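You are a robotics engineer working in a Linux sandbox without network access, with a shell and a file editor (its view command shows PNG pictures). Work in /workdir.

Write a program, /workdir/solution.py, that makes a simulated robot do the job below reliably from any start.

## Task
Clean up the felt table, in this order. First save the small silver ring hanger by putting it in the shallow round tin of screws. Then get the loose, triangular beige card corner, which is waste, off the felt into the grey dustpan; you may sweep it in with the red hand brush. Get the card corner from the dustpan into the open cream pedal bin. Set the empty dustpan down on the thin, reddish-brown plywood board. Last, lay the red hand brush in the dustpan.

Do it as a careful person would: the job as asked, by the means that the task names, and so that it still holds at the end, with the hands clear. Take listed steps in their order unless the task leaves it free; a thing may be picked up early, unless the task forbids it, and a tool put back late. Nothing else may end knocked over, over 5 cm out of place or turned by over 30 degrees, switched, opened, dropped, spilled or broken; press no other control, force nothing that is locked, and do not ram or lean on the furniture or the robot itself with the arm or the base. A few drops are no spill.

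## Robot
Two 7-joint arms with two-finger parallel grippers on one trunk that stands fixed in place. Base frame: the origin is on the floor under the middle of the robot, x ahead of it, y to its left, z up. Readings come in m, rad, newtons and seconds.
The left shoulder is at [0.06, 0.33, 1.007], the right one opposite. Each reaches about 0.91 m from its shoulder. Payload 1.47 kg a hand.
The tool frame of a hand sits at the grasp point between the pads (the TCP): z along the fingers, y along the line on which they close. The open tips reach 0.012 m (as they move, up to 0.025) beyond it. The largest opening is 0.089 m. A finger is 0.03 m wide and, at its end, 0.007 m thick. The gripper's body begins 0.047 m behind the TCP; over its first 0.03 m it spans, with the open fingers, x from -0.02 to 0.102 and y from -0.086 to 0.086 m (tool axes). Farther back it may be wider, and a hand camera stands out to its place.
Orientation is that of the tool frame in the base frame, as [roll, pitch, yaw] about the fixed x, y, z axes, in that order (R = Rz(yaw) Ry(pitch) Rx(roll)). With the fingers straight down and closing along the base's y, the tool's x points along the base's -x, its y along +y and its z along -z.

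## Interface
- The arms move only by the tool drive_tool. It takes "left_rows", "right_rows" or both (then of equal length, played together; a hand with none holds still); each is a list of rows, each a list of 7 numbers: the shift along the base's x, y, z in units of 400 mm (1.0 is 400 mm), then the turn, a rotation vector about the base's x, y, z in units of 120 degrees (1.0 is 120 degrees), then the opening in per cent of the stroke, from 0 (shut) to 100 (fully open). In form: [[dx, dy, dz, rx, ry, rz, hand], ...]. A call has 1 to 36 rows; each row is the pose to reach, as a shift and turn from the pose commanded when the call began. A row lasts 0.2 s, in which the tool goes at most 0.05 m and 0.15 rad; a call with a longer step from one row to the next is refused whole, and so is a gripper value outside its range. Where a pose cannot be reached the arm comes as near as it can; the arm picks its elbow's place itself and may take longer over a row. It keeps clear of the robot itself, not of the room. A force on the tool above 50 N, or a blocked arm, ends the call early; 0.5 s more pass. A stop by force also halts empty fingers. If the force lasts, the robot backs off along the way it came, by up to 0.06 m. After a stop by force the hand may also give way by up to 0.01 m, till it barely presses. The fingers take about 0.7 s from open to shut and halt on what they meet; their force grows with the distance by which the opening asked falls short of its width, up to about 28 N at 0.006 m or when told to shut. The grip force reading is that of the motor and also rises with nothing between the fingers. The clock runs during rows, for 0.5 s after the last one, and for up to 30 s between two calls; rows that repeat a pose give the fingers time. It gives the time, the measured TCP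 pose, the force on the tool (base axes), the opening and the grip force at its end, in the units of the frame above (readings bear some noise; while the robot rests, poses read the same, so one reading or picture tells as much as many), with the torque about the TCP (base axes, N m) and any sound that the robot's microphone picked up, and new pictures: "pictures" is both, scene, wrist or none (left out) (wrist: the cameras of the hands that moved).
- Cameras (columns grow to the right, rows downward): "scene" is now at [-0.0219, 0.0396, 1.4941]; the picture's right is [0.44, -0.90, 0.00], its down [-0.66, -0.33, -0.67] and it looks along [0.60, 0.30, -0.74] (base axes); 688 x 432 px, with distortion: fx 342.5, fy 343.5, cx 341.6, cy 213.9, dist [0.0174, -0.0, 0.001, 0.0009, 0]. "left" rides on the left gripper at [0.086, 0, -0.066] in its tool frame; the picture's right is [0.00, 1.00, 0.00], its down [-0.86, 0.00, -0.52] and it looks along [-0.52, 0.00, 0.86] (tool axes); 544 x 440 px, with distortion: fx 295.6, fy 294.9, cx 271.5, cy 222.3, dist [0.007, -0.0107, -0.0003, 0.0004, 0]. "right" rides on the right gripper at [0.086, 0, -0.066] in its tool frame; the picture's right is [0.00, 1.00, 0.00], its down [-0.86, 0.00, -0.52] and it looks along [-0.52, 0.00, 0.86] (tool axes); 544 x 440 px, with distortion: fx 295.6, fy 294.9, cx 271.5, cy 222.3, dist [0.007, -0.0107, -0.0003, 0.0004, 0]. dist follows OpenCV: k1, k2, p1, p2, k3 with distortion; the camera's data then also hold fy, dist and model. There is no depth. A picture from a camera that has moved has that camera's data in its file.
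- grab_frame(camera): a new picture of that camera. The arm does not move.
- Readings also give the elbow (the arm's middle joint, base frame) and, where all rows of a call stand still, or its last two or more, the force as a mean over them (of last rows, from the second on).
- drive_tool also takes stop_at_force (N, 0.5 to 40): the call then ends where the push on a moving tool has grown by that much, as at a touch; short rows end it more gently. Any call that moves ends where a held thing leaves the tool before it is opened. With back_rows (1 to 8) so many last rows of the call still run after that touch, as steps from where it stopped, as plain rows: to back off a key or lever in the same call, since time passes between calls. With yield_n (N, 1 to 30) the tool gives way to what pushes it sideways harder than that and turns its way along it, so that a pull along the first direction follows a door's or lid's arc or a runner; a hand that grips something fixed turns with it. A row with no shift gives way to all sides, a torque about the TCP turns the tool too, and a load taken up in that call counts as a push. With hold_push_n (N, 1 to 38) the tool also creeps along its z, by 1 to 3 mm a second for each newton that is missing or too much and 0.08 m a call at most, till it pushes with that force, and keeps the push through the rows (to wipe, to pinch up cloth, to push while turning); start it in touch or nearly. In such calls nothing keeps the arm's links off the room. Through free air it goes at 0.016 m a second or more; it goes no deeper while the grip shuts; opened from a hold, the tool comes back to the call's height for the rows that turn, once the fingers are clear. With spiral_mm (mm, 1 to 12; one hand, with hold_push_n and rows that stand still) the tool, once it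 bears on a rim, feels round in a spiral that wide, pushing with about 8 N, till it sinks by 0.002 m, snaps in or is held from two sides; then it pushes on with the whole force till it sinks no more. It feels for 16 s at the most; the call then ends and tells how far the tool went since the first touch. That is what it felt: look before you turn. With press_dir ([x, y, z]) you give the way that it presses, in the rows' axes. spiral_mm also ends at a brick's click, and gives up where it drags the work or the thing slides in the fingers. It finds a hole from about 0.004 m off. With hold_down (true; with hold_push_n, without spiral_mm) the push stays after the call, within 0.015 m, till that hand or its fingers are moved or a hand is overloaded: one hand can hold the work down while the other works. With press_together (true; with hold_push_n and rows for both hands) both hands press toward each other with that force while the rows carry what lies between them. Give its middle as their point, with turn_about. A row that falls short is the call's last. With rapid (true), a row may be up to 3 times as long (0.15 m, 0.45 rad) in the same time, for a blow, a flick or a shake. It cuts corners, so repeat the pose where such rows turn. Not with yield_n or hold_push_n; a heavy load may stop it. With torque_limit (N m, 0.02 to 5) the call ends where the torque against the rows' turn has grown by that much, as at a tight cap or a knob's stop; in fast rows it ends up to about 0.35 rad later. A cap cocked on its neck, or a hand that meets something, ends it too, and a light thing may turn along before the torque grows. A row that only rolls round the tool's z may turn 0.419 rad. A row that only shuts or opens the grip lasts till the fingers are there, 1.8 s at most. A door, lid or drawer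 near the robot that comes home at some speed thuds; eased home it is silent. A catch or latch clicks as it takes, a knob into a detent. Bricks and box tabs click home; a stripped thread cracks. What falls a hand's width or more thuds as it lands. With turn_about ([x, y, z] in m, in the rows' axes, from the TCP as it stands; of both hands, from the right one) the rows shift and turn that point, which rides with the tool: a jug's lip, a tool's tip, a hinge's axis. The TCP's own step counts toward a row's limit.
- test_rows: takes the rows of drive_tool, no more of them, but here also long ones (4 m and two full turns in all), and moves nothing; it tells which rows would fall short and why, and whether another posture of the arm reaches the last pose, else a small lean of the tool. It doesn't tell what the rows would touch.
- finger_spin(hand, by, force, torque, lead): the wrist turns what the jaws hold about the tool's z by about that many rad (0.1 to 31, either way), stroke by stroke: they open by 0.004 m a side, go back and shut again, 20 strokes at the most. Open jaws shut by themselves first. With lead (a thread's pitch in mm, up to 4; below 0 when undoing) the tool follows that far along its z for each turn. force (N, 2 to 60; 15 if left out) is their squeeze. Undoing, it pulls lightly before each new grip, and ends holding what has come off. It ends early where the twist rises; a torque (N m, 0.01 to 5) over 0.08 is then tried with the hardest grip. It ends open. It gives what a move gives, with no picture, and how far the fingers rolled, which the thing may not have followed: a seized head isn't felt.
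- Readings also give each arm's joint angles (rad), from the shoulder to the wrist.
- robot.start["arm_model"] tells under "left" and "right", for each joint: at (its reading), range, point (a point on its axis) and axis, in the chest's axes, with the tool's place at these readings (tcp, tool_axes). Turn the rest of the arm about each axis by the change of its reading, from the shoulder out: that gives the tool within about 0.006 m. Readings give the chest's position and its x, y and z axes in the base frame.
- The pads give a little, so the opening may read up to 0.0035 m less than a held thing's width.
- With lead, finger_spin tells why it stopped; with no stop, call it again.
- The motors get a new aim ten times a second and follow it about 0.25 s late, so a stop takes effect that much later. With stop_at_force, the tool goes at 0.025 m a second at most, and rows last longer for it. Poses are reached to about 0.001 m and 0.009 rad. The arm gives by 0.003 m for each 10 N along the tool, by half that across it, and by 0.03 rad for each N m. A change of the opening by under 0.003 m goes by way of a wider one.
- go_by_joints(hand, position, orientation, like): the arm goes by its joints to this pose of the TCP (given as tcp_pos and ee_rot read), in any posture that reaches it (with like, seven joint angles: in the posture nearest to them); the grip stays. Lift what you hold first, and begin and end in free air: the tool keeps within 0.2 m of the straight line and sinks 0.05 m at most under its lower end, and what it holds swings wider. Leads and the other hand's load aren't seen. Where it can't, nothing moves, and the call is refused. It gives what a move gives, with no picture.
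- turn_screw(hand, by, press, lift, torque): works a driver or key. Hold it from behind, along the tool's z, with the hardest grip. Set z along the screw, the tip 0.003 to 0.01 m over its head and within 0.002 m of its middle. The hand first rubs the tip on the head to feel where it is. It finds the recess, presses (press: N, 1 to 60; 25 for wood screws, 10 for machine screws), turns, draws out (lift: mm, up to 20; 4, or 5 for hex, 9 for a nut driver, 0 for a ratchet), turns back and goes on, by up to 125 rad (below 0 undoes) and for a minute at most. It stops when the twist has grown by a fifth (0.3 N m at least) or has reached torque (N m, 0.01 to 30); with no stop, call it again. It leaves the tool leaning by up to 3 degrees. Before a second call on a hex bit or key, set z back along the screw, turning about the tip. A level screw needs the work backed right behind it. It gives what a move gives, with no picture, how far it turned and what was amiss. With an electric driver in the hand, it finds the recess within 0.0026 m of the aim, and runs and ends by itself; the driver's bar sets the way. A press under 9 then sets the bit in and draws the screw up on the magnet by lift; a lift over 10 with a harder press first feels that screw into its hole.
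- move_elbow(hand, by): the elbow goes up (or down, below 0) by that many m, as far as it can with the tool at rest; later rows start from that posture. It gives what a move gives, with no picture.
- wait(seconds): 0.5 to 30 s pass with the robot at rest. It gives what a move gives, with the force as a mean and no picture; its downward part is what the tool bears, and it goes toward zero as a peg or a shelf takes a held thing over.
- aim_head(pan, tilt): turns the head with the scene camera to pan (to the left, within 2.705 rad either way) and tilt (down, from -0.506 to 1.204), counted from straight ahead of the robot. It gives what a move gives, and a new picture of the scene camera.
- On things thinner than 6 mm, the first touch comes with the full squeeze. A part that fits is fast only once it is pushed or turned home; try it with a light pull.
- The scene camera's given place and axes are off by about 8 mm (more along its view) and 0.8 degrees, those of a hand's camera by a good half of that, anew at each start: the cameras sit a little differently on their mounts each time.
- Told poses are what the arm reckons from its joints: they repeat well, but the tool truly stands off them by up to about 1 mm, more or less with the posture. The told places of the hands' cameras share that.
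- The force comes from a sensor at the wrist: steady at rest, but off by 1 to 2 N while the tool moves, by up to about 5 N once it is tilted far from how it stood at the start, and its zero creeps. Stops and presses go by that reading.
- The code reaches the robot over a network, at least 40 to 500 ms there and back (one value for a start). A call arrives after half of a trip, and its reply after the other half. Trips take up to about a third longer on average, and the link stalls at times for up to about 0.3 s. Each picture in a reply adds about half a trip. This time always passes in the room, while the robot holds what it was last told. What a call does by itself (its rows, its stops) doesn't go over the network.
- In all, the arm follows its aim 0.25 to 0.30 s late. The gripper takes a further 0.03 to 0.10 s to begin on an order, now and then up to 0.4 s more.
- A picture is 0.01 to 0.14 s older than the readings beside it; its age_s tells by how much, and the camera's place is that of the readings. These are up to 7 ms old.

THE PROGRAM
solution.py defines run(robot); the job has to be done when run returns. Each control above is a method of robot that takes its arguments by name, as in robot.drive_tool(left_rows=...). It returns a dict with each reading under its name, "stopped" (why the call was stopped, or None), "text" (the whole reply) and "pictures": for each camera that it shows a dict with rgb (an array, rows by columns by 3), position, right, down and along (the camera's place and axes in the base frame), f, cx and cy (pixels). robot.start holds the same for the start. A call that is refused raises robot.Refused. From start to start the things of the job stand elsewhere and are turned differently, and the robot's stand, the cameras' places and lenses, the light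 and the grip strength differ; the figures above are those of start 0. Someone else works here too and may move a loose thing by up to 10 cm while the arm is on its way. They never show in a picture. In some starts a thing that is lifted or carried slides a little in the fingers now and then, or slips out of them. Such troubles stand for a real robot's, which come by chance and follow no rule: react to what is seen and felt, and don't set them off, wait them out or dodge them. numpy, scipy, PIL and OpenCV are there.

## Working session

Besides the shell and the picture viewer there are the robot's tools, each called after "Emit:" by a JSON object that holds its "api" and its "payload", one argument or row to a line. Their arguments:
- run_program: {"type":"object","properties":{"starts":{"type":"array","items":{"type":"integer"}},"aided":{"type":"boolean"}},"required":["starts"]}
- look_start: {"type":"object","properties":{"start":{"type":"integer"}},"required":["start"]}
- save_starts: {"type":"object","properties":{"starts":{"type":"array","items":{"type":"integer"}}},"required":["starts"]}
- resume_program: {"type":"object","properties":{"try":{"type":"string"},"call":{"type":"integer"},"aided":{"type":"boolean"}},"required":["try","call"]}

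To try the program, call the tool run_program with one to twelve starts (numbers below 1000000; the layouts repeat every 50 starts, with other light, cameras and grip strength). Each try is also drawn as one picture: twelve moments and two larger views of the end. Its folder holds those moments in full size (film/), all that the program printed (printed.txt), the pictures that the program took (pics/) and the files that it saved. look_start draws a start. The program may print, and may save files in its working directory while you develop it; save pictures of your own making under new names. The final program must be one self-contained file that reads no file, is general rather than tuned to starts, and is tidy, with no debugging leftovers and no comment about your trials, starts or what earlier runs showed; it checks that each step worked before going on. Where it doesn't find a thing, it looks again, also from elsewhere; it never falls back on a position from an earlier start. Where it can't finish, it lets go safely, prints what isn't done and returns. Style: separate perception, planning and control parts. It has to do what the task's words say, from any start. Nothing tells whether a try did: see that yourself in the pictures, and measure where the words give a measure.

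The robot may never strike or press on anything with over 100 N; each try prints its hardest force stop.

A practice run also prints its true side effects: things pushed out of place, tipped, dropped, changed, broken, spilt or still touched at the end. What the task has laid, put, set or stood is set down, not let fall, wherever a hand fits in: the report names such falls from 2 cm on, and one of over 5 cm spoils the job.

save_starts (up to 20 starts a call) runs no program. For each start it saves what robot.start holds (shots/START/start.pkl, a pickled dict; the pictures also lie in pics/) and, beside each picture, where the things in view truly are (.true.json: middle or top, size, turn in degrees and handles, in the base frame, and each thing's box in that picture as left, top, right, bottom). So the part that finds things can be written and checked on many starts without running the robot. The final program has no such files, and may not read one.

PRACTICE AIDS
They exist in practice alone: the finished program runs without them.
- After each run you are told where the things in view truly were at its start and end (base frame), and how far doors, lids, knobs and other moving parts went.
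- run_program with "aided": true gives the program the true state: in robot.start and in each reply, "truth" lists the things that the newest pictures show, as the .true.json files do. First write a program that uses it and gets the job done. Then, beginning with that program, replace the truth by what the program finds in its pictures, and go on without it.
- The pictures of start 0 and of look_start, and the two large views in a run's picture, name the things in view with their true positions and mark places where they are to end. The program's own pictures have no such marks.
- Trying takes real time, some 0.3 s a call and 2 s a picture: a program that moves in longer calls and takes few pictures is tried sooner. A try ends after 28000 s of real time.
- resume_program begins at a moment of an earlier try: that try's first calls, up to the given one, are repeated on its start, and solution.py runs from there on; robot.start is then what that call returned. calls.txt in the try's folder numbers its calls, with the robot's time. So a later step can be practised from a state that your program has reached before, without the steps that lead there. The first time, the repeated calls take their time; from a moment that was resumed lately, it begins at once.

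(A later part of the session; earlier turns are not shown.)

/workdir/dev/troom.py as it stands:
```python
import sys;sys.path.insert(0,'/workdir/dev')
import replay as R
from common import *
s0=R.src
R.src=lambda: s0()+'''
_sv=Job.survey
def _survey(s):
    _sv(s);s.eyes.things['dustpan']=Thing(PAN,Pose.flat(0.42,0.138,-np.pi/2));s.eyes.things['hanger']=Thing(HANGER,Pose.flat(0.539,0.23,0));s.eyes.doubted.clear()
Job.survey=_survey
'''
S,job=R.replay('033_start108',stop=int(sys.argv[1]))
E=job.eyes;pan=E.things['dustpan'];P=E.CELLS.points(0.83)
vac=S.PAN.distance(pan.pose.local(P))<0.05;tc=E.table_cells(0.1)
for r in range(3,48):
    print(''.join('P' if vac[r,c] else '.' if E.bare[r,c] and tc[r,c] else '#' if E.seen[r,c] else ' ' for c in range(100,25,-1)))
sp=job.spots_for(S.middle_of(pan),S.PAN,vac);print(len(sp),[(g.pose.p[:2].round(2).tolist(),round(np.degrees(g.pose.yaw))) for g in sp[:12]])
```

```bash
cd /workdir && cat dev/src/40_eyes.py && cat dev/src/60_control.py
```

```text
# ======================================================================================
# Perception: keeping track of the table
# ======================================================================================

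# The least fill, clear and seen with which a sighting counts.
LEAST = {"bin": (.80, .00, .35), "dustpan": (.80, .65, .45), "board": (.78, .58, .30), "card": (.70, .76, .60),
         "tin": (.73, .78, .70), "brush": (.62, .45, .45), "hanger": (.62, .88, .80)}
# How much less is needed of a thing that is seen about where it is known to be.
LENIENCY = np.array([.10, .22, .22])


def middle_of(thing):
    return thing.pose.place(thing.shape.middle)


def shows_well(view, thing):
    """Whether a camera is near enough to a thing, and looks down on it steeply enough."""
    ray = view.pose.p - thing.pose.p
    return norm(ray) < 35 * thing.shape.radius and ray[2] > 0.55 * norm(ray)


class Eyes:
    """Takes pictures and keeps the places of the things up to date.

    A thing is doubted while its place is only a guess; the doubt tells how far off that may be.
    """

    CELLS = Grid(*TABLE_GRID, 0.02)
    NUDGE, ANYWHERE = 0.13, 3.0

    def __init__(self, arms):
        self.arms, self.cameras = arms, Cameras()
        self.things, self.doubted, self.missed = {}, {}, []
        self.front, self.walls, self.lid_seen = None, [], False
        self.seen, self.bare = np.zeros((2, *self.CELLS.shape), bool)

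    def knows(self, name):
        return name in self.things and name not in self.doubted

    def expect(self, shape, pose):
        """Note where a thing should have come to rest."""
        x, y, _ = pose.place(shape.middle) - rot_z(pose.yaw) @ shape.middle
        self.things[shape.name] = resting(shape, x, y, pose.yaw, self.others(shape.name))
        self.doubted[shape.name] = self.NUDGE + 0.6 * max(0, pose.p[2] - TABLE)

    def whereabouts(self, name):
        """A point on the table, and the distance from it within which the whole of a thing lies."""
        if name not in self.things:
            return np.array([0.6, 0.3, TABLE]), self.ANYWHERE
        thing = self.things[name]
        return np.append(middle_of(thing)[:2], TABLE), self.doubted.get(name, self.NUDGE) + thing.shape.radius

    def others(self, name):
        """The things that lie on the table, as far as is known, all but one."""
        held = self.arms.load and self.arms.load.shape.name
        return {key: thing for key, thing in self.things.items()
                if key not in (name, held) and self.doubted.get(key) != self.ANYWHERE}

    def obstacles(self):
        """The things to keep clear of; till the bin has been in full view, its lid may stand on any side."""
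        if self.lid_seen or "bin" not in self.things:
            return self.things
        place = self.things["bin"].pose.p
        return {**self.things, **{yaw: Thing(BIN, Pose(place, rot_z(yaw))) for yaw in turns(8)}}

    def view(self, camera, picture):
        centres, radii = self.arms.balls()
        view = View(camera, picture, self.cameras, (centres, 1.1 * radii), self.others(None).values(),
                    self.arms.carried())
        self.cameras.add(view)
        return view

    def start_views(self):
        return [self.view(camera, picture) for camera, picture in self.arms.robot.start["pictures"].items()]

    def from_hand(self, hand):
        return self.view(hand, self.arms.call("grab_frame", camera=hand)["pictures"][hand])

    def from_head(self, point):
        ray = point - HEAD
        tilt = np.clip(np.arctan2(-ray[2], norm(ray[:2])), -0.5, 1.2)
        reply = self.arms.call("aim_head", pan=float(bearing(ray)), tilt=float(tilt))
        return self.view("scene", reply["pictures"]["scene"])

    def backdrops(self, thing, views):
        return [Backdrop(view, thing.shape, thing.pose.p[2], self.others(thing.shape.name)) for view in views]

    def share_seen(self, name, views):
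        thing = self.things[name]
        return max(share_in_sight(backdrop, thing) for backdrop in self.backdrops(thing, views))

    def counts(self, sighting):
        """Whether a sighting is good enough to be taken for the thing."""
        shape, known = sighting.thing.shape, self.things.get(sighting.thing.shape.name)
        in_place = (known and norm(middle_of(sighting.thing) - middle_of(known)) < 0.015 + 0.1 * shape.radius
                    and abs(wrap(sighting.thing.pose.yaw - known.pose.yaw)) * shape.radius < 0.07)
        return (np.array(sighting[2:]) >= LEAST[shape.name] - LENIENCY * bool(in_place)).all()

    def is_mirage(self, sighting, views):
        """Whether a thing seen from afar lies where a close look has already found nothing."""
        thing = sighting.thing
        return not any(view.close for view in views) and any(
            name == thing.shape.name and norm(place - middle_of(thing)) < 0.02 for name, place in self.missed)

    def sightings(self, name, views):
        """The fits of a thing, on any of its sides, to the likeliest places where it may be."""
        known, others = self.things.get(name), self.others(name)
        middle, reach = self.whereabouts(name)
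        bounds = np.maximum(middle[:2] - reach, TABLE_GRID[0]), np.minimum(middle[:2] + reach, TABLE_GRID[1])
        for shape in STANCES[name] if known else STANCES[name][:1]:
            backdrops = self.backdrops(Thing(shape, known.pose if known else Pose.flat(0, 0, 0)), views)
            anchor = known.pose if known and known.shape is shape else None
            starts = list(rough_places(shape, backdrops, others, bounds, 4 if reach > 0.5 else 2))
            for start in starts + [known] * bool(anchor):
                sighting = fit(start, backdrops, others, anchor)
                if (sighting and self.counts(sighting) and not self.is_mirage(sighting, views)
                        and norm((middle_of(sighting.thing) - middle)[:2]) < reach - 0.8 * shape.radius):
                    as_known = anchor and (name in self.doubted or norm(anchor.turn_to(sighting.thing.pose)) < 0.6)
                    yield sighting._replace(score=sighting.score * (1.0 if as_known else 0.88))

    def find(self, name, views):
        """Look for a thing in some pictures; True if it is found."""
        best = max(self.sightings(name, views), key=lambda sighting: sighting.score, default=None)
        if best:
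            self.things[name] = best.thing
            self.doubted.pop(name, None)
        return bool(best)

    def find_all(self, views):
        """Map the table anew, the larger things first."""
        self.things, self.front, self.walls = {}, None, []
        for name in ("bin", "dustpan", "board", "card", "tin", "brush", "hanger"):
            self.find(name, views)
        self.map_room(views)

    def review(self, views, but=None):
        """Catch up with any thing that the pictures show to have moved."""
        for name, thing in self.others(but).items():
            good = [view for view in views if shows_well(view, thing)]
            if not good or self.share_seen(name, good) < max(0.6, LEAST[name][2]):
                continue
            sighting = self.knows(name) and fit(thing, self.backdrops(thing, good), self.others(name), thing.pose)
            if sighting and (np.array(sighting[2:]) >= LEAST[name]).all():
                self.things[name] = sighting.thing
            elif not (sighting and self.counts(sighting)) and not self.find(name, views):
                self.doubted.setdefault(name, self.NUDGE)
        self.map_room(views)

    def belies(self, backdrop, thing):
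        """Whether a picture in which a thing was not found shows that it has left its place."""
        name, share = thing.shape.name, share_in_sight(backdrop, thing)
        if share < max(0.3, LEAST[name][2] - 0.1):
            return False
        part = share < 0.5 and fit(thing, [backdrop], self.others(name), thing.pose)
        return not (part and part.fill > 0.55 and norm(middle_of(part.thing) - middle_of(thing)) < 0.015)

    def check(self, hand, name):
        """Measure a thing again from close by; False if it should be in sight but is not found."""
        thing, views = self.things[name], [self.from_hand(hand)]
        found = self.find(name, views)
        if not found and thing.shape.radius > 0.2:
            views.append(self.from_head(middle_of(thing)))
            found = self.find(name, views[1:])
        if not found and any(self.belies(backdrop, thing) for backdrop in self.backdrops(thing, views)):
            self.doubted.setdefault(name, self.NUDGE)
            self.missed += [(name, middle_of(thing))] * (name == "hanger")
        self.review(views, but=name)
        return self.knows(name)

    def sees_inside(self, vessel, view):
        """Whether a picture shows the hanger in the tin, or the card in the bin."""
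        thing = self.things[vessel]
        if vessel == "tin":
            return norm(view.pose.p - thing.pose.p) < 0.4 and hanger_in_tin(view, thing) > 0.41
        return card_in_bin(view, thing) > 6e-4

    def map_room(self, views):
        """Note the table's edge, the frame at its end, and where the felt is bare."""
        things = self.others(None)
        self.front = self.front or table_front(views, things)
        frame = "bin" in things and find_frame(views, things, self.front)
        if frame and (not self.walls or -0.04 < frame.offset - self.walls[0].offset < 0):
            self.walls = [frame]
        for view in views:
            shown = self.shows(view, 1.3, things)
            self.seen |= shown
            self.bare[shown] = view.sample(grow(view.felt, -2), self.CELLS.points(TABLE))[shown] > 0.9

    def shows(self, view, farthest, things):
        """The cells of the table that a picture shows between some things, from no farther than a distance."""
        points = self.CELLS.points(TABLE)
        in_sight = grow(view.free & ~view.shadow(things.values(), TABLE + 0.012), -3)
        return (view.sample(in_sight, points) > 0.99) & (norm(points - view.pose.p) < farthest)

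    def table_cells(self, margin=0.0):
        """The cells of the table on which a thing may lie within reach, a margin off the bin and the frame."""
        points = self.CELLS.points(TABLE + 0.01)
        across, edge = self.front
        cells = np.minimum(*(norm(points - shoulder) for shoulder in SHOULDER.values())) < 1.0
        cells &= (points @ across > edge) & (norm(points - self.things["bin"].pose.p) > BIN_RADIUS + margin / 2)
        for wall in self.walls:
            cells &= points @ wall.normal < wall.offset - margin
        return cells

    def blind_spots(self):
        """The larger patches of the table that no picture has shown yet."""
        return grow(grow(self.table_cells() & ~self.seen, -1), 1)


# ======================================================================================
# Control
# ======================================================================================

LIGHT_SQUEEZE = 0.0025


class Mishap(Trouble):
    """Something went otherwise than planned; the step can be tried again."""


class NoWay(Mishap):
    """An arm cannot be brought into a posture."""


class Knock(Mishap):
    """An arm has met something on its way."""


class NoHold(Mishap):
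    """A thing could not be taken; something may be in the way."""


class OutOfReach(Mishap):
    """The load has to be set down and taken anew."""


class Arms:
    """Gives the robot its orders, and keeps its readings, the working hand and what that holds."""

    def __init__(self, robot):
        self.robot, self.readings = robot, dict(robot.start)
        self.opening = {hand: self.width(hand) for hand in HANDS}
        self.hand, self.load = None, None

    def call(self, control, **arguments):
        reply = getattr(self.robot, control)(**arguments)
        self.readings.update(reply)
        return reply

    def joints(self, hand):
        return np.array(self.readings[f"{hand}_joint angles"])

    def pose(self, hand):
        return Pose(np.array(self.readings[f"{hand}_tcp_pos"]),
                    Rotation.from_euler("xyz", self.readings[f"{hand}_ee_rot"]).as_matrix())

    def width(self, hand):
        return self.readings[f"{hand}_gripper_width"]

    def balls(self):
        """Centres and radii of balls round both arms as they stand."""
        arms = [arm_balls(hand, self.joints(hand), hand_balls(self.width(hand))) for hand in HANDS]
        return np.vstack([arm[0] for arm in arms]), np.concatenate([arm[1] for arm in arms])

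    def carried(self):
        return [Thing(self.load.shape, self.pose(self.hand) @ self.load.pose)] if self.load else []

    def play(self, hand, rows, **options):
        """Play rows of (shift, turn, opening); True if nothing stopped them."""
        scaled = [[*(shift / 0.4), *(spin / np.radians(120)), min(100.0, 100 * opening / FULL_OPENING)]
                  for shift, spin, opening in rows]
        return not self.call("drive_tool", **{f"{hand}_rows": scaled}, pictures="none", **options)["stopped"]

    def drive(self, hand, corners, step=0.022, **options):
        """Take the tool along straight lines through some poses; True if nothing stopped it."""
        poses = polyline([self.pose(hand), *corners], step, 0.09)[1:]
        for first in range(0, len(poses), 36):
            start = self.pose(hand)
            rows = [(pose.p - start.p, start.turn_to(pose), self.opening[hand]) for pose in poses[first:first + 36]]
            if not self.play(hand, rows, **options):
                return False
        return True

    def set_opening(self, hand, opening, steps=1):
        openings = np.linspace(self.width(hand), opening, steps + 1)[1:]
        self.opening[hand] = opening
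        self.play(hand, [(np.zeros(3), np.zeros(3), max(value, 0.0)) for value in openings])

    def grips(self):
        """Whether the working hand holds anything; a slack grip is tightened to make sure."""
        if self.opening[self.hand] > 0 and self.readings[f"{self.hand}_gripper_force"] < 4:
            self.set_opening(self.hand, 0.0, steps=2)
        return self.width(self.hand) > 0.0012

    def go(self, hand, joints):
        """Move by the joints; False if the robot finds no way there."""
        pose = tool_pose(hand, joints)
        try:
            reply = self.call("go_by_joints", hand=hand, position=pose.p.tolist(), like=joints.tolist(),
                              orientation=Rotation.from_matrix(pose.R).as_euler("xyz").tolist())
        except self.robot.Refused:
            return False
        if reply["stopped"] and "left the tool" not in reply["stopped"]:
            raise Knock("the arm has met something")
        return True

    def match_elbow(self, hand, joints):
        """Bring the elbow to the height that it has in a posture."""
        rise = link_frames(hand, joints)[2][0][2] - link_frames(hand, self.joints(hand))[2][0][2]
        if abs(rise) > 0.005:
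            self.call("move_elbow", hand=hand, by=float(rise))


class Mover:
    """Takes the arms from one posture to another, round everything that is in the way."""

    JOINT_STEP = 0.5

    def __init__(self, arms, eyes):
        self.arms, self.eyes = arms, eyes
        self.shunned, self.barred, self.rng = [], [], np.random.default_rng(0)
        self.trails = {hand: [] for hand in HANDS}

    def planner(self):
        joints = {hand: self.arms.joints(hand) for hand in HANDS}
        return Planner(self.eyes.obstacles(), self.eyes.walls, self.eyes.front, joints, self.shunned, self.barred)

    def room(self, hand):
        load = self.arms.load if hand == self.arms.hand else None
        return self.planner().room(hand, self.arms.width(hand) + (0.02 if load else 0), load)

    def travel(self, hand, goal):
        margin = TRAVEL_MARGIN
        for _ in range(8):
            trail = self.trails[hand] + [self.arms.joints(hand)]
            path = Router(self.room(hand), trail, goal, margin, self.barred, self.rng).path()
            if path is None:
                margin /= 2
                if margin < 0.005:
                    break
                continue
            stray = self.pass_through(hand, path)
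            if stray is None:
                return
            self.barred.append((hand, stray))
            if np.allclose(stray, goal):
                raise NoWay("the arm does not take a posture")
        self.barred.append((hand, goal))
        raise NoWay("no free way for the arm")

    def pass_through(self, hand, path):
        """Follow a path in short steps; gives the first posture that the arm did not take, if any."""
        for a, b in zip([self.arms.joints(hand), *path], path):
            for step in np.linspace(a, b, int(abs(b - a).max() / self.JOINT_STEP) + 2)[1:]:
                if not self.step_to(hand, step):
                    return step
                self.check_load()
                meant, taken = arm_balls(hand, np.array([step, self.arms.joints(hand)]), PALM_BALLS)[0]
                if norm(meant - taken).max() > 0.025 and not np.allclose(step, path[-1]):
                    return step
        return None

    def step_to(self, hand, joints):
        """One move by the joints; after a knock the arm goes back, and does not try that posture again."""
        before = self.arms.joints(hand)
        self.trails[hand].append(before)
        try:
            return self.arms.go(hand, joints)
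        except Knock:
            self.barred.append((hand, joints))
            self.arms.go(hand, before)
            raise

    def use(self, hand):
        """Make a hand the working one, with the other arm out of its way."""
        if hand != self.arms.hand:
            self.rest(other_hand(hand))
            self.arms.hand = hand

    def rest(self, hand, places=DRAWN_IN):
        self.travel(hand, self.planner().rest(hand, places))

    def check_load(self):
        if self.arms.load and not self.arms.grips():
            (shape, pose), self.arms.load = self.arms.carried()[0], None
            self.eyes.expect(shape, pose)
            raise Mishap(f"the {shape.name} slipped out of the fingers")

    def view_from_above(self, point, distance):
        """A hand camera's picture of a point; None if no hand gets there."""
        first = self.arms.hand or "left"
        hands = [first] if self.arms.load else [first, other_hand(first)]
        found = self.planner().vantage(point, distance, hands, self.arms.load)
        if not found:
            return None
        hand, joints = found
        with suppress(NoWay):
            self.use(hand)
            if not self.arms.load:
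                self.arms.set_opening(hand, FULL_OPENING)
            self.travel(hand, joints)
            return self.eyes.from_hand(hand)
        return None


class Handler(Mover):
    """Takes things and sets them down, looking again at every stage."""

    def line_is_free(self, room, line, taking):
        """Whether the arm, as it stands, can take the tool along a line."""
        corners = [self.arms.pose(room.hand), *line]
        clearance = room.along(self.arms.joints(room.hand)[None], polyline(corners, 0.03))[0][0]
        return clearance > -2 * GRAZE and room.tool_fits(polyline(corners, 0.015)[::-1], taking, 2 * GRAZE)

    def approach(self, visit, load, opening, aim, taking):
        """Go to just short of the inner end of a line, and shift the line twice to where the aim tells."""
        hand, line = self.arms.hand, visit.line
        self.travel(hand, visit.entry)
        if not self.line_is_free(self.planner().room(hand, opening, load), line, taking):
            self.arms.match_elbow(hand, visit.entry)
        try:
            for hovering in (False, True):
                line = moved_line(line, aim())
                room = self.planner().room(hand, opening, load)
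                if not self.line_is_free(room, line[-1:] if hovering else line[1:], taking):
                    raise Mishap("the way down is not free")
                if not hovering and not self.arms.drive(hand, hover_line(line, not taking)[1:], stop_at_force=8):
                    self.check_load()
                    raise NoHold("the hand met something")
        except Mishap:
            self.leave(line)
            raise
        return line

    def leave(self, line):
        """Back out along a line from wherever the tool stands on it."""
        here = self.arms.pose(self.arms.hand)
        way = hover_line(line, bool(self.arms.load))[::-1]
        self.arms.drive(self.arms.hand, [pose for pose in way[:-1] if pose.p[2] > here.p[2] + 0.002] + way[-1:])
        self.check_load()

    def close_in(self, end, force):
        """Go the last short way, and stop at a touch; a touch well short of the end has to be felt twice."""
        hand = self.arms.hand
        for _ in range(2):
            self.arms.drive(hand, [self.arms.pose(hand).toward(end, 0.2), end], stop_at_force=force)
            if norm(self.arms.pose(hand).p - end.p) < 0.015:
                return

    def sighted(self, name):
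        """A thing as the working hand's camera sees it now."""
        if not self.eyes.check(self.arms.hand, name):
            raise Mishap(f"the {name} is not where it was")
        return self.eyes.things[name]

    def take(self, plan):
        """Pick up a thing as planned."""
        hand, shape, grasp, load = plan.hand, plan.shape, plan.grasp, plan.grasp.load

        def aim():
            thing = self.sighted(shape.name)
            if thing.shape is not shape:
                raise Mishap(f"the {shape.name} lies on another side")
            return thing.pose @ grasp.pose

        self.shunned.append((hand, plan.pick.line[-1]))
        self.use(hand)
        self.arms.set_opening(hand, grasp.opening)
        line = self.approach(plan.pick, load, grasp.opening, aim, True)
        self.close_in(line[-1], 4)
        if norm(self.arms.pose(hand).p - line[-1].p) < 0.004:
            shut = grasp.width - LIGHT_SQUEEZE if shape is HANGER else 0.0
            self.arms.set_opening(hand, shut, steps=2 + int(60 * grasp.opening))
            if self.arms.grips() and 0.3 * grasp.width < self.arms.width(hand) < grasp.width + 0.016:
                self.arms.load = load
                self.leave(line)
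                self.shunned.pop()
                return
            self.arms.set_opening(hand, grasp.opening)
        self.leave(line)
        raise NoHold(f"the fingers did not get hold of the {shape.name}")

    def put(self, goals, touch, target=None):
        """Take the load to the best of some goals and let go of it; they go along with a named target."""
        hand, load = self.arms.hand, self.arms.load
        found = self.planner().best_goal(self.room(hand), goals, self.arms.joints(hand)[None], np.zeros(1))
        if not found:
            raise OutOfReach(f"the {load.shape.name} cannot be brought to its place like this")
        visit = found[3]
        end = visit.line[-1]
        on_target = target and self.eyes.things[target].pose.inverse() @ end
        self.shunned.append((hand, end))
        line = self.approach(visit, load, self.arms.width(hand) + 0.02,
                             lambda: self.sighted(target).pose @ on_target if target else end, False)
        self.shunned.pop()
        self.close_in(line[-1].raised(-0.006 if touch else 0), touch or 3)
        if self.arms.grips():
            self.let_go()
        self.leave(line)

    def put_straight_down(self):
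        """Lower the load till it touches whatever is beneath, and let go of it."""
        start = self.arms.pose(self.arms.hand)
        self.close_in(start.raised(TABLE - start.p[2]), 4)
        self.let_go()
        self.arms.drive(self.arms.hand, [start])

    def let_go(self):
        (shape, pose), width = self.arms.carried()[0], self.arms.width(self.arms.hand)
        self.arms.load = None
        self.arms.set_opening(self.arms.hand, width + np.clip(width, 0.015, 0.02), steps=3)
        self.eyes.expect(shape, pose)


def moved_line(line, end):
    """A line shifted and turned to a new end; a large change is a mishap."""
    if norm(end.p - line[-1].p) > 0.035 or norm(line[-1].turn_to(end)) > 0.6:
        raise Mishap("something has moved")
    return [Pose(pose.p + end.p - line[-1].p, end.R) for pose in line]
```

```bash
cd /workdir && cat dev/src/50_plan.py
```

```text
# ======================================================================================
# Planning: free space and paths
# ======================================================================================

LINK_MARGIN = 0.008
TRAVEL_MARGIN = 0.03
CLUTTER_HEIGHT = 0.045
GRAZE = 0.0025
AMPLE = 0.08


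def pair_gaps(a, a_radii, b, b_radii):
    """The gaps between every ball of one set and every ball of another."""
    square = ((a * a).sum(-1)[..., :, None] + (b * b).sum(-1)[..., None, :]
              - 2 * a @ np.swapaxes(b, -1, -2))
    return np.sqrt(np.maximum(square, 0)) - a_radii[:, None] - b_radii


def polyline(corners, step=0.03, turn_step=0.12):
    """Evenly spaced poses along a chain of poses, both ends included."""
    return corners[:1] + [pose for a, b in zip(corners, corners[1:])
                          for pose in line_of_poses(a, b, step, turn_step)]


class Room:
    """What one arm, with its opening and its load, has to keep clear of."""

    def __init__(self, hand, things, walls, front, other_arm, opening, load=None):
        self.hand, self.things, self.walls, self.front, self.load = hand, things, walls, front, load
        self.other_arm = other_arm
        self.hand_balls = self.tool_balls = hand_balls(opening)
        if load:
            skin = load.pose.place(load.shape.skin)
            self.tool_balls = np.vstack([self.hand_balls, np.column_stack([skin, np.zeros(len(skin))])])

    def distance(self, points, floor=TABLE):
        flat = points.reshape(-1, 3)
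        off_mast = flat - HEAD
        off_mast[:, 2] = np.maximum(off_mast[:, 2], 0)
        least = np.minimum.reduce([flat[:, 2] - floor, norm(off_mast) - 0.05, norm(flat - HEAD) - 0.14]
                                  + [wall.offset - flat @ wall.normal for wall in self.walls])
        for shape, pose in self.things:
            local = pose.local(flat)
            near = box_distance(local, shape.lows.min(0), shape.highs.max(0)) < 0.07 + AMPLE
            least[near] = np.minimum(least[near], shape.distance(local[near]))
        return least.reshape(points.shape[:-1])

    def tool_gaps(self, poses):
        """The free space round each ball of the hand and its load, at each of some tool poses."""
        centres = np.array([pose.place(self.tool_balls[:, :3]) for pose in poses])
        return self.distance(centres) - self.tool_balls[:, 3]

    def tool_fits(self, poses, taking, graze=GRAZE):
        """Whether the tool is free all along a line; a thing to be taken may touch what it lies by."""
        gaps = self.tool_gaps(poses)
        if taking:
            load = slice(len(self.hand_balls), None)
            gaps[:, load] -= np.clip(gaps[0, load].min(), -0.012, 0)
        return gaps.min() > -graze

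    def hand_gap(self, pose):
        """The free space between the hand and the things round it."""
        return (self.distance(pose.place(self.hand_balls[:, :3]), 0) - self.hand_balls[:, 3]).min()

    def arm_clearance(self, joints, floor=TABLE):
        """The free space round the arm's links, and between the tool and the robot."""
        centres, radii, link = arm_balls(self.hand, joints, self.tool_balls)
        gaps = pair_gaps(centres, radii, *self.other_arm).min(-1) - 0.05
        links = (link > 0) & (link < 6)
        gaps[..., links] = np.minimum(gaps[..., links], self.distance(centres[..., links, :], floor)
                                      - radii[links] - LINK_MARGIN)
        for near, far in ((link <= 1, link >= 4), ((link == 2) | (link == 3), link == 6)):
            own = pair_gaps(centres[..., far, :], radii[far], centres[..., near, :], radii[near])
            gaps[..., far] = np.minimum(gaps[..., far], own.min(-1) + 0.005)
        return np.minimum(gaps[..., link > 0].min(-1), AMPLE)

    def travel_clearance(self, joints):
        """The free space on a move by the joints, above any clutter.

        The elbow may not hang under both the arm and the tool. A load has to stay over the table,
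        and the dustpan has to stay about level.
        """
        floor = TABLE + CLUTTER_HEIGHT
        tcp, axes = tool_pose(self.hand, joints)
        centres = tcp[..., None, :] + self.tool_balls[:, :3] @ np.swapaxes(axes, -1, -2)
        clearance = np.minimum(self.arm_clearance(joints, floor),
                               (self.distance(centres, floor) - self.tool_balls[:, 3]).min(-1))
        clearance = np.minimum(clearance, elbow_height(self.hand, joints) - 0.015)
        if self.load:
            across, edge = self.front
            clearance = np.minimum(clearance, (tcp @ across - edge + 0.06) / 4)
        if self.load and self.load.shape is PAN:
            clearance = np.minimum(clearance, 0.5 * ((axes @ self.load.pose.R)[..., 2, 2] - 0.75))
        return clearance

    def along(self, joints, poses):
        """The arm's clearance along a line of poses from each of some postures, and where each ends.

        The clearance is below zero for a posture in which the line cannot be followed.
        """
        track, miss = follow(self.hand, joints, poses)
        followed = (miss < 0.002) & (joint_room(track).min(1) > 0.1)
        return np.where(followed, self.arm_clearance(track).min(1), -1.0), track[:, -1]


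class Router:
    """Finds a path in joint space from the end of an arm's trail of postures to a goal."""

    def __init__(self, room, trail, goal, margin, barred, rng):
        self.room, self.trail, self.margin, self.rng = room, trail, margin, rng
        self.barred = [posture for hand, posture in barred if hand == room.hand]
        self.ends = np.array([trail[-1], goal])
        self.end_clearance = room.travel_clearance(self.ends)

    def slack(self, joints):
        """Clearance beyond what is needed; less is needed close to a cramped end of the path."""
        from_ends = abs(joints[:, None] - self.ends).max(-1)
        need = (self.end_clearance - 0.004 + 0.03 * from_ends).min(1)
        slack = self.room.travel_clearance(joints) - np.minimum(need, self.margin)
        for posture in self.barred:
            slack[abs(joints - posture).max(1) < np.minimum(0.4, from_ends.min(1))] = -1
        return slack

    def free(self, a, b):
        way = np.linspace(a, b, int(abs(b - a).sum() / 0.08) + 3)
        return self.slack(way[2::6]).min() > 0 and self.slack(way).min() > 0

    def samples(self, centres, spread):
        """Free postures scattered round some others, those that make the least detour first."""
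        hand, count = self.room.hand, len(centres)
        scale = spread * self.rng.random((count, 1)) * [1.0, 0.8, 1.0, 0.8, 0.7, 0.7, 0.4]
        joints = centres + self.rng.normal(size=(count, 7)) * scale
        tcp, axes = tool_pose(hand, joints)
        joints = joints[(joint_room(joints) > 0.3) & (joints[:, 3] > 0.65) & (tcp[:, 0] > 0.05) & (axes[:, 2, 2] < 0)]
        joints = joints[self.slack(joints) > 0.005]
        tcp, end_tcps = tool_pose(hand, joints).p, tool_pose(hand, self.ends).p
        return joints[np.argsort((norm(joints[:, None] - self.ends) + 4 * norm(tcp[:, None] - end_tcps)).sum(1))]

    def gates(self, centres):
        """Postures with the upper arm upright: there the shoulder can swing round, to tilt the other way."""
        upright = centres * [0, 0, 0, 1, 1, 1, 1]
        upright[:, 2] = self.rng.uniform(-2, 2, len(centres))
        for gate in self.samples(upright, np.array([0, 0, 0, 1.2, 1.2, 1.2, 0]))[:5]:
            swung = gate + np.outer(np.arange(-2.4, 2.5, 0.6), [1, 0, -1, 0, 0, 0, 0])
            yield from swung[joint_room(swung) > 0.3]

    def waypoints(self, trees):
        """Postures that may link two trees: some from between them, and those that the arm has been through."""
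        for count, spread in enumerate((0.7, 1.2, 0.7, 1.2, 1.8, 0.7, 1.2, 1.8)):
            first, second = (self.rng.choice([node for node, _ in tree], 600) for tree in trees)
            # The shoulder's tilt need not keep step with the other joints.
            share = np.clip(self.rng.uniform(-0.3, 1.3, (600, 2)), 0, 1)[:, [0, count % 2, 0, 0, 0, 0, 0]]
            between = first + share * (second - first)
            nodes = self.samples(between, spread)
            yield from nodes[::len(nodes) // 60 + 1]
            if count == 2:
                yield from self.trail[::-1]
            if count >= 2 and self.ends[:, 1].prod() < 0:
                yield from self.gates(between)

    def path(self):
        """The postures to pass, the goal last; None if no path is found."""
        start, goal = self.ends
        if self.free(start, goal):
            return [goal]
        trees = [[(start, None)], [(goal, None)]]
        for node in self.waypoints(trees):
            links = [self.attach(tree, node) for tree in trees]
            if all(links):
                return self.shortened(self.branch(links[0])[::-1] + self.branch(links[1])[1:])
        return None

    def attach(self, tree, node):
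        nearest = sorted(tree[1:], key=lambda entry: norm(entry[0] - node))[:2]
        for parent in [tree[0]] + nearest + tree[3:][-1:]:
            if self.free(parent[0], node):
                tree.append((node, parent))
                return tree[-1]
        return None

    @staticmethod
    def branch(entry):
        nodes = []
        while entry:
            node, entry = entry
            nodes.append(node)
        return nodes

    def shortened(self, nodes):
        kept, at = [], 0
        while at < len(nodes) - 1:
            at = next((k for k in range(len(nodes) - 1, at + 1, -1) if self.free(nodes[at], nodes[k])), at + 1)
            kept.append(nodes[at])
        return kept


# ======================================================================================
# Planning: taking and setting down
# ======================================================================================

# The tool's pose in the thing's frame, and how the thing then sits in the hand.
Grasp = namedtuple("Grasp", "pose load width opening cost")
# A line into a tool pose, with the postures in which it can be entered and what each costs.
Access = namedtuple("Access", "line entries costs")
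Goal = namedtuple("Goal", "pose cost")
# One end of a transfer: the line and the posture chosen for it.
Visit = namedtuple("Visit", "line entry")
Transfer = namedtuple("Transfer", "hand shape grasp pick goal cost")

FINGER_ROOM = 0.026
TURNING_ROLL = np.pi / 4
LIFT = 0.115
HOVER = 0.04
# Places for an idle hand: the angle toward its own side, the distance from the shoulder, and the height.
DRAWN_IN = list(product((1.0, 0.5, 0.0), (0.2, 0.28), (1.25, 1.38)))
SWUNG_ACROSS = [(-0.8, 0.5, 1.1)]


def load_of(shape, tool, point, roll):
    """How a thing sits in the shut fingers: jaws that are rolled far turn it onto its next side."""
    if abs(roll) > TURNING_ROLL:
        snap = rot_x(np.sign(roll) * np.pi / 2 - roll)
        tool = shape.upright.inverse() @ Pose(point - snap @ point, snap) @ tool
        shape = min(STANCES[shape.name], key=lambda stance: (stance.upright @ tool).R[2, 2])
        tool = shape.upright @ tool
    return Load(shape, tool.inverse())


@lru_cache(maxsize=None)
def grasps_of(shape):
    """The ways to take a thing, the surest first."""
    found = []
    lean_cost = 0.6 if shape.radius > 0.06 else 4 if shape.radius > 0.03 else 30
    for point, width, cost, rolls in shape.grips:
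        for lean, roll, flip in product(np.radians(shape.leans), np.radians(rolls), (0, np.pi)):
            turning = abs(roll) > TURNING_ROLL
            opening = np.clip(width + min(width, FINGER_ROOM) + 0.02 * abs(roll) * (not turning), 0.03, FULL_OPENING)
            balls, tips = hand_balls(opening), box(-.015, .015, -opening / 2, opening / 2, 0, tip_reach(width))
            axes = rot_x(roll) @ rot_z(flip) @ FINGERS_DOWN @ rot_y(lean)
            lowest = shape.floor - (tips @ axes[2]).min()
            for short in (0.0, 0.007, 0.014) if turning else (0.006,):
                tcp = point - np.clip((point[2] - lowest) / axes[2, 2], short, 0.02) * axes[:, 2]
                if shape is HANGER:
                    tcp = tcp + 0.008 * np.sign(np.round(axes[2, 0], 3)) * axes[:, 0]
                pose = Pose(np.append(tcp[:2], max(tcp[2], lowest)), axes)
                if (shape.distance(pose.place(balls[:, :3])) - balls[:, 3]).min() > -0.002:
                    risk = 1.9 + 6000 * short ** 2 if turning else 0.4 + 1.5 * abs(roll) if roll else 0
                    found.append(Grasp(pose, load_of(shape, pose, point, roll), width, opening,
                                       cost + lean_cost * lean ** 2 + risk))
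    return sorted(found, key=lambda grasp: grasp.cost)


def hover_line(line, loaded):
    """The poses from the outer end of a line to just short of its inner end.

    A load goes straight down; an empty hand moves square to the line on which its jaws shut.
    """
    jaws = line[-1].R[:, 1]
    if loaded or abs(jaws[2]) < 0.1:
        return line[:-1] + [line[-1].raised(HOVER)]
    hover = line[-1].shifted((HOVER + 0.01) * unit(UP - jaws[2] * jaws))
    return [line[0], hover.raised(0.03), hover]


def spread_out(joints, count):
    """The first postures of a list that differ clearly from each other."""
    kept = []
    for posture in joints:
        if len(kept) < count and all(abs(posture - other).max() > 0.25 for other in kept):
            kept.append(posture)
    return np.array(kept)


def cramp_cost(clearance):
    return 1.5 * np.clip(1 - clearance / 0.045, 0, 1) ** 2


def travel_cost(start, end):
    return 0.08 * (abs(end - start) * [1, 1, 1, 1, 1, 1, 0.4]).sum(-1)


def other_hand(hand):
    return HANDS[hand == "left"]


class Planner:
    """Chooses hands, grasps and postures for a given state of the table and the arms.

    It shuns the tool poses at which something has gone wrong, and the postures that an arm would not take.
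    """

    def __init__(self, things, walls, front, joints, shunned=(), barred=()):
        self.things, self.walls, self.front, self.joints = things, walls, front, joints
        self.shunned, self.barred = shunned, barred

    def posture_cost(self, hand, joints):
        """Dislikes joints near their stops, an elbow that is low or behind the shoulder, and past failures."""
        elbow = link_frames(hand, joints)[2][0] - SHOULDER[hand]
        cost = (2.0 * np.maximum(0.5 - joint_room(joints), 0) + 1.0 * np.maximum(0.15 - elbow[..., 2], 0)
                + 2.0 * np.maximum(-elbow[..., 0], 0))
        for side, posture in self.barred:
            if side == hand:
                same_flip = (joints[..., 1] * posture[1] > 0) & (self.joints[hand][1] * posture[1] < 0)
                cost = cost + 2.0 * (abs(joints - posture).max(-1) < 0.4) + 0.5 * same_flip
        return cost

    def room(self, hand, opening, load=None, other_yields=False):
        """The room for one arm; the other arm counts as it stands, unless it will make way."""
        other = other_hand(hand)
        centres, radii, link = arm_balls(other, self.joints[other], np.vstack([PALM_BALLS, (0, 0, -.03, .09)]))
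        other_arm = (centres[link == 0], radii[link == 0] + 0.03) if other_yields else (centres, radii)
        things = [thing for name, thing in self.things.items() if not (load and name == load.shape.name)]
        return Room(hand, things, self.walls, self.front, other_arm, opening, load)

    def ways_out(self, hand, pose):
        """Lines on which the tool may leave a pose, with what each costs."""
        inward = unit((SHOULDER[hand] - pose.p) * [1, 1, 0])
        off_bin = unit((pose.p - self.things["bin"].pose.p) * [1, 1, 0])
        round_bin = np.cross(UP, inward) * np.sign(np.cross(UP, inward) @ off_bin)
        yield [pose, pose.raised(LIFT)], 0.0
        for side in (0.06 * inward, 0.07 * round_bin, 0.05 * inward + 0.12 * round_bin):
            yield [pose, pose.raised(0.045), pose.raised(LIFT).shifted(side)], 0.1 + norm(side)

    def access(self, room, pose, taking=False):
        """The best line to a tool pose; None if the pose is out of reach."""
        hand = room.hand
        if norm(pose.p - SHOULDER[hand]) > 0.906:
            return None
        joints = postures(hand, pose)
        if not len(joints) or not room.tool_fits([pose], taking):
            return None
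        joints = joints[::len(joints) // 90 + 1]
        clear = room.arm_clearance(joints)
        rank = np.argsort(self.posture_cost(hand, joints) + cramp_cost(clear))
        joints = spread_out(joints[rank[clear[rank] > 0]], 10)
        failures = sum(side == hand and norm(bad.p - pose.p) < 0.02 and norm(bad.turn_to(pose)) < 0.2
                       for side, bad in self.shunned)
        best, risk = None, 0.6 * failures + 60 * max(0, 0.006 - room.hand_gap(pose))
        for corners, cost in self.ways_out(hand, pose) if len(joints) else ():
            if not room.tool_fits(polyline(corners, 0.015), taking):
                continue
            clear, entries = room.along(joints, polyline(corners, 0.04))
            at_entry = room.travel_clearance(entries)
            ok = (clear > 0) & (joint_room(entries) > 0.22) & (at_entry > 0.003)
            costs = cost + risk + self.posture_cost(hand, entries) + cramp_cost(clear) + cramp_cost(at_entry)
            if ok.any() and (best is None or costs[ok].min() < best.costs.min()):
                best = Access(corners[::-1], entries[ok], costs[ok])
            if ok.any() and np.minimum(clear, at_entry)[ok].max() > 0.03:
                break
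        return best

    def best_goal(self, room, goals, starts, start_costs, limit=np.inf):
        """The cheapest goal for the room's load: cost, goal, the start posture's index, visit."""
        best, reached = None, 0
        for goal in goals:
            if goal.cost + start_costs.min() + 0.2 > limit or reached >= 20:
                break
            way = self.access(room, goal.pose @ room.load.pose.inverse())
            if way:
                reached += 1
                total = start_costs[:, None] + way.costs + goal.cost + travel_cost(starts[:, None], way.entries)
                i, j = np.unravel_index(total.argmin(), total.shape)
                if total[i, j] < limit:
                    limit, best = total[i, j], (total[i, j], goal, i, Visit(way.line, way.entries[j]))
        return best

    def transfer(self, thing, goals_for, limit=np.inf):
        """The best way for one hand to take a thing to one of the goals for its shape; None if there is none."""
        best, goals_for = None, lru_cache(maxsize=None)(goals_for)
        for grasp, hand in product(grasps_of(thing.shape), HANDS):
            if grasp.cost + 0.4 > limit:
                break
            goals = goals_for(grasp.load.shape)
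            if not goals or grasp.cost + goals[0].cost + 0.4 > limit:
                continue
            room = self.room(hand, grasp.opening, grasp.load, True)
            way = self.access(room, thing.pose @ grasp.pose, taking=True)
            if way:
                costs = grasp.cost + way.costs + 0.5 * travel_cost(self.joints[hand], way.entries)
                found = self.best_goal(room, goals, way.entries, costs, limit)
                if found:
                    limit, goal, i, _ = found
                    best = Transfer(hand, thing.shape, grasp, Visit(way.line, way.entries[i]), goal, limit)
        return best

    def relay(self, thing, goals_for, spots_for, limit):
        """A transfer to one of some spots from which a second one reaches the goals."""
        tried, spots_for = [], lru_cache(maxsize=None)(spots_for)

        def untried(shape):
            return [spot for spot in spots_for(shape) if all(
                norm(spot.pose.p - pose.p) > 0.07 or abs(wrap(spot.pose.yaw - pose.yaw)) > 0.7 for pose in tried)]

        for _ in range(8):
            first = self.transfer(thing, untried, limit - 1.5)
            if not first:
                return None
            moved = Thing(first.grasp.load.shape, first.goal.pose)
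            later = Planner({**self.things, thing.shape.name: moved}, self.walls, self.front, self.joints)
            if later.transfer(moved, goals_for, min(limit - first.cost, 5.5)):
                return first
            tried.append(moved.pose)
        return None

    def vantage(self, point, distance, hands, load=None):
        """A hand, the first if it will do, and a posture in which its camera looks down on a point."""
        best = (np.inf, None)
        for rank, hand in enumerate(hands):
            room = self.room(hand, FULL_OPENING, load, True)
            joints, costs = [np.zeros((0, 7))], [np.zeros(0)]
            for farther, tilt, toward in product((1.0, 1.35), (0.1, 0.4, 0.75), turns(8)):
                axes = rot_z(toward) @ rot_y(tilt)
                sight = point + np.linspace(0.12, farther * distance, 12)[:, None] * axes[:, 2]
                for spin in turns(6) if room.distance(sight).min() > 0.02 else ():
                    camera = Pose(sight[-1], axes @ rot_z(spin) @ rot_x(np.pi - 0.12))
                    joints.append(postures(hand, camera @ HAND_CAMERA.inverse(), 10))
                    costs.append(np.full(len(joints[-1]), 0.6 * rank + 1.5 * tilt ** 2 + 2 * (farther - 1)))
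            joints = np.concatenate(joints)
            costs = np.concatenate(costs) + self.posture_cost(hand, joints) + travel_cost(self.joints[hand], joints)
            for batch in np.array_split(np.argsort(costs), 20) if len(costs) > 20 else ():
                if costs[batch[0]] > best[0]:
                    break
                clear = room.travel_clearance(joints[batch])
                total = np.where(clear > 0.015, costs[batch] + 2 * cramp_cost(clear), np.inf)
                if total.min() < best[0]:
                    best = (total.min(), (hand, joints[batch[total.argmin()]]))
        return best[1]

    def rest(self, hand, places):
        """A posture with the fingers down at one of some places round an arm's shoulder."""
        room, side = self.room(hand, FULL_OPENING), 1 if hand == "left" else -1
        best = (np.inf, None)
        for angle, radius, height in places:
            place = SHOULDER[hand] * [1, 1, 0] + radius * heading(side * angle) + height * UP
            for yaw in side * angle + turns(4):
                joints = postures(hand, Pose(place, rot_z(yaw) @ FINGERS_DOWN), 16)
                if len(joints):
                    costs = (self.posture_cost(hand, joints) + travel_cost(self.joints[hand], joints) - 0.6 * angle
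                             + 3 * cramp_cost(room.travel_clearance(joints) - 0.02))
                    best = min(best, (costs.min(), joints[costs.argmin()]), key=lambda entry: entry[0])
        return best[1]
```

```bash
cd /workdir/dev && OMP_NUM_THREADS=1 timeout 300 python troom.py 45 2>&1 | tail -50 | cut -c1-300; cat ed.py; grep -n "class Grid" -A32 src/30_view.py
```

```text
Trying again: no hand can take the hanger to the tin.
Trying again: no hand can take the hanger to the tin.
Trying again: no hand can take the hanger to the tin.
stopped at (45, 'drive_tool')
############      ###      ##############################                  
############       ##      #################################               
##########        ####     #################################               
##########        ###.     ######################.......####               
##########        ####.   ..................................               
##########          ###. .........................#.........               
#########            ###.........................##.........               
########              ##.....................................              
######                ##.....................................              
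####                  ###.........PPPPPPP.....................             
##                    ###...PPPPPPPPPPPPPP..........   ........            
#                     ###..PPPPPPPPPPPPPPPP.........    ........           
                    #####..PPPPPPPPPPPPPPPP.........     ........          
                    ####...PPPPPPPPPPPPPPPP.........    ..........         
                   #####...PPPPPPPPPPPPPPPP......... .............#        
        ##        #####PPPPPPPPPPPPPPPPPPPP.......................###      
       ######    #####PPPPPPPPPPPPPPPPPPPPP.    ..................####     
       ###.##########PPPPPPPPPPPPPPPPPPPPPP     .................######    
       ###..########.PPPPPPPPPPPPPPPPPPPPPP      .................#######  
      ####...........PPPPPPPPPPPPPPPPPPPPPP.     ................######### 
      ####............PPPPPPPPPPPPPPPPPPPPP.     .................#########
       ###.............PPP..PPPPPPPPPPPPPPP.......................#########
         #..................PPPPPPPPPPPPPPP......................##########
           ........#........PPPPPPPPPPPPPPP...........###........##########
            .......####.....PPPPPPPPPPPPPPP...........####.......##########
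            ......#######...PPPPPPPPPPPPPP..............####......#########
            ......##########.PPPPPPPPPPPP....##..#.......####.....#########
           ......#############..............###..#############...##########
          ......#################...........###..##############..##########
         #......####  #############........###...##############..##########
        ##......####    ##############......##...##########.###...#########
       ###.....#####      ############......#.#############.###...#########
       ###.....####         #########.......###############.###..##########
      ####....####           ########......################..##...#########
      ####....###              #####......#################..##...#########
       ###...###               #####......#################...##...########
        ##...##               ######....#.#################...##...######  
         #...#                #####..#.####################...##...#####   
           ...               ######...#############...######...#...###     
                            ######...##############...#######..##..##      
                           #######...##########.###...############.        
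                          ########...###########.##...##########           
                         ########....#############...#########             
                         ..######.################.########                
                            ############################                   
3 [([0.46, 0.12], 0), ([0.46, 0.12], 30), ([0.46, 0.12], 180)]
def sub(f,a,b):
    f=f if '/' in f else '/workdir/dev/src/'+[x for x in sorted(__import__('os').listdir('/workdir/dev/src')) if x.startswith(f)][0]
    s=open(f).read();assert s.count(a)==1,(f,s.count(a),a);open(f,'w').write(s.replace(a,b))
def between(f,a,b,new):
    "replace from the start of a up to (not including) b; b None: to the end"
    f=f if '/' in f else '/workdir/dev/src/'+[x for x in sorted(__import__('os').listdir('/workdir/dev/src')) if x.startswith(f)][0]
    s=open(f).read();assert s.count(a)==1,(f,s.count(a),a);i=s.index(a);j=len(s) if b is None else s.index(b,i+1);open(f,'w').write(s[:i]+new+s[j:])
6:class Grid:
7-    """A raster laid over a level plane; rows run along x and columns along y."""
8-
9-    def __init__(self, low, high, cell):
10-        self.low, self.cell = np.array(low[:2], float), cell
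11-        self.shape = tuple(np.ceil((np.array(high[:2]) - self.low) / cell).astype(int))
12-
13-    def points(self, z):
14-        x, y = (self.low[k] + self.cell * np.arange(self.shape[k]) for k in (0, 1))
15-        return np.stack(np.broadcast_arrays(x[:, None], y[None, :], z), -1)
16-
17-    def point(self, row, col, z):
18-        return np.stack(np.broadcast_arrays(self.low[0] + self.cell * np.asarray(row),
19-                                            self.low[1] + self.cell * np.asarray(col), z), -1)
20-
21-    def index(self, points):
22-        """Rows and columns of points, held within the raster."""
23-        at = np.round((np.asarray(points)[..., :2] - self.low) / self.cell).astype(int)
24-        return np.clip(at[..., 0], 0, self.shape[0] - 1), np.clip(at[..., 1], 0, self.shape[1] - 1)
25-
26-
27-def blur(image, sigma):
28-    return cv2.GaussianBlur(np.asarray(image, np.float32), (0, 0), sigma)
29-
30-
31-def grow(mask, by):
32-    """Dilate a mask by so many pixels, or erode it if that is below zero."""
33-    disc = cv2.getStructuringElement(cv2.MORPH_ELLIPSE, (2 * abs(by) + 1,) * 2)
34-    return (cv2.dilate if by > 0 else cv2.erode)(mask.astype(np.uint8), disc) > 0
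35-
36-
37-ANY = (-9, -8, 8, 9)
38-# For each colour, the bounds (none, full, full, none) on brightness, red, yellow and red less yellow.
```

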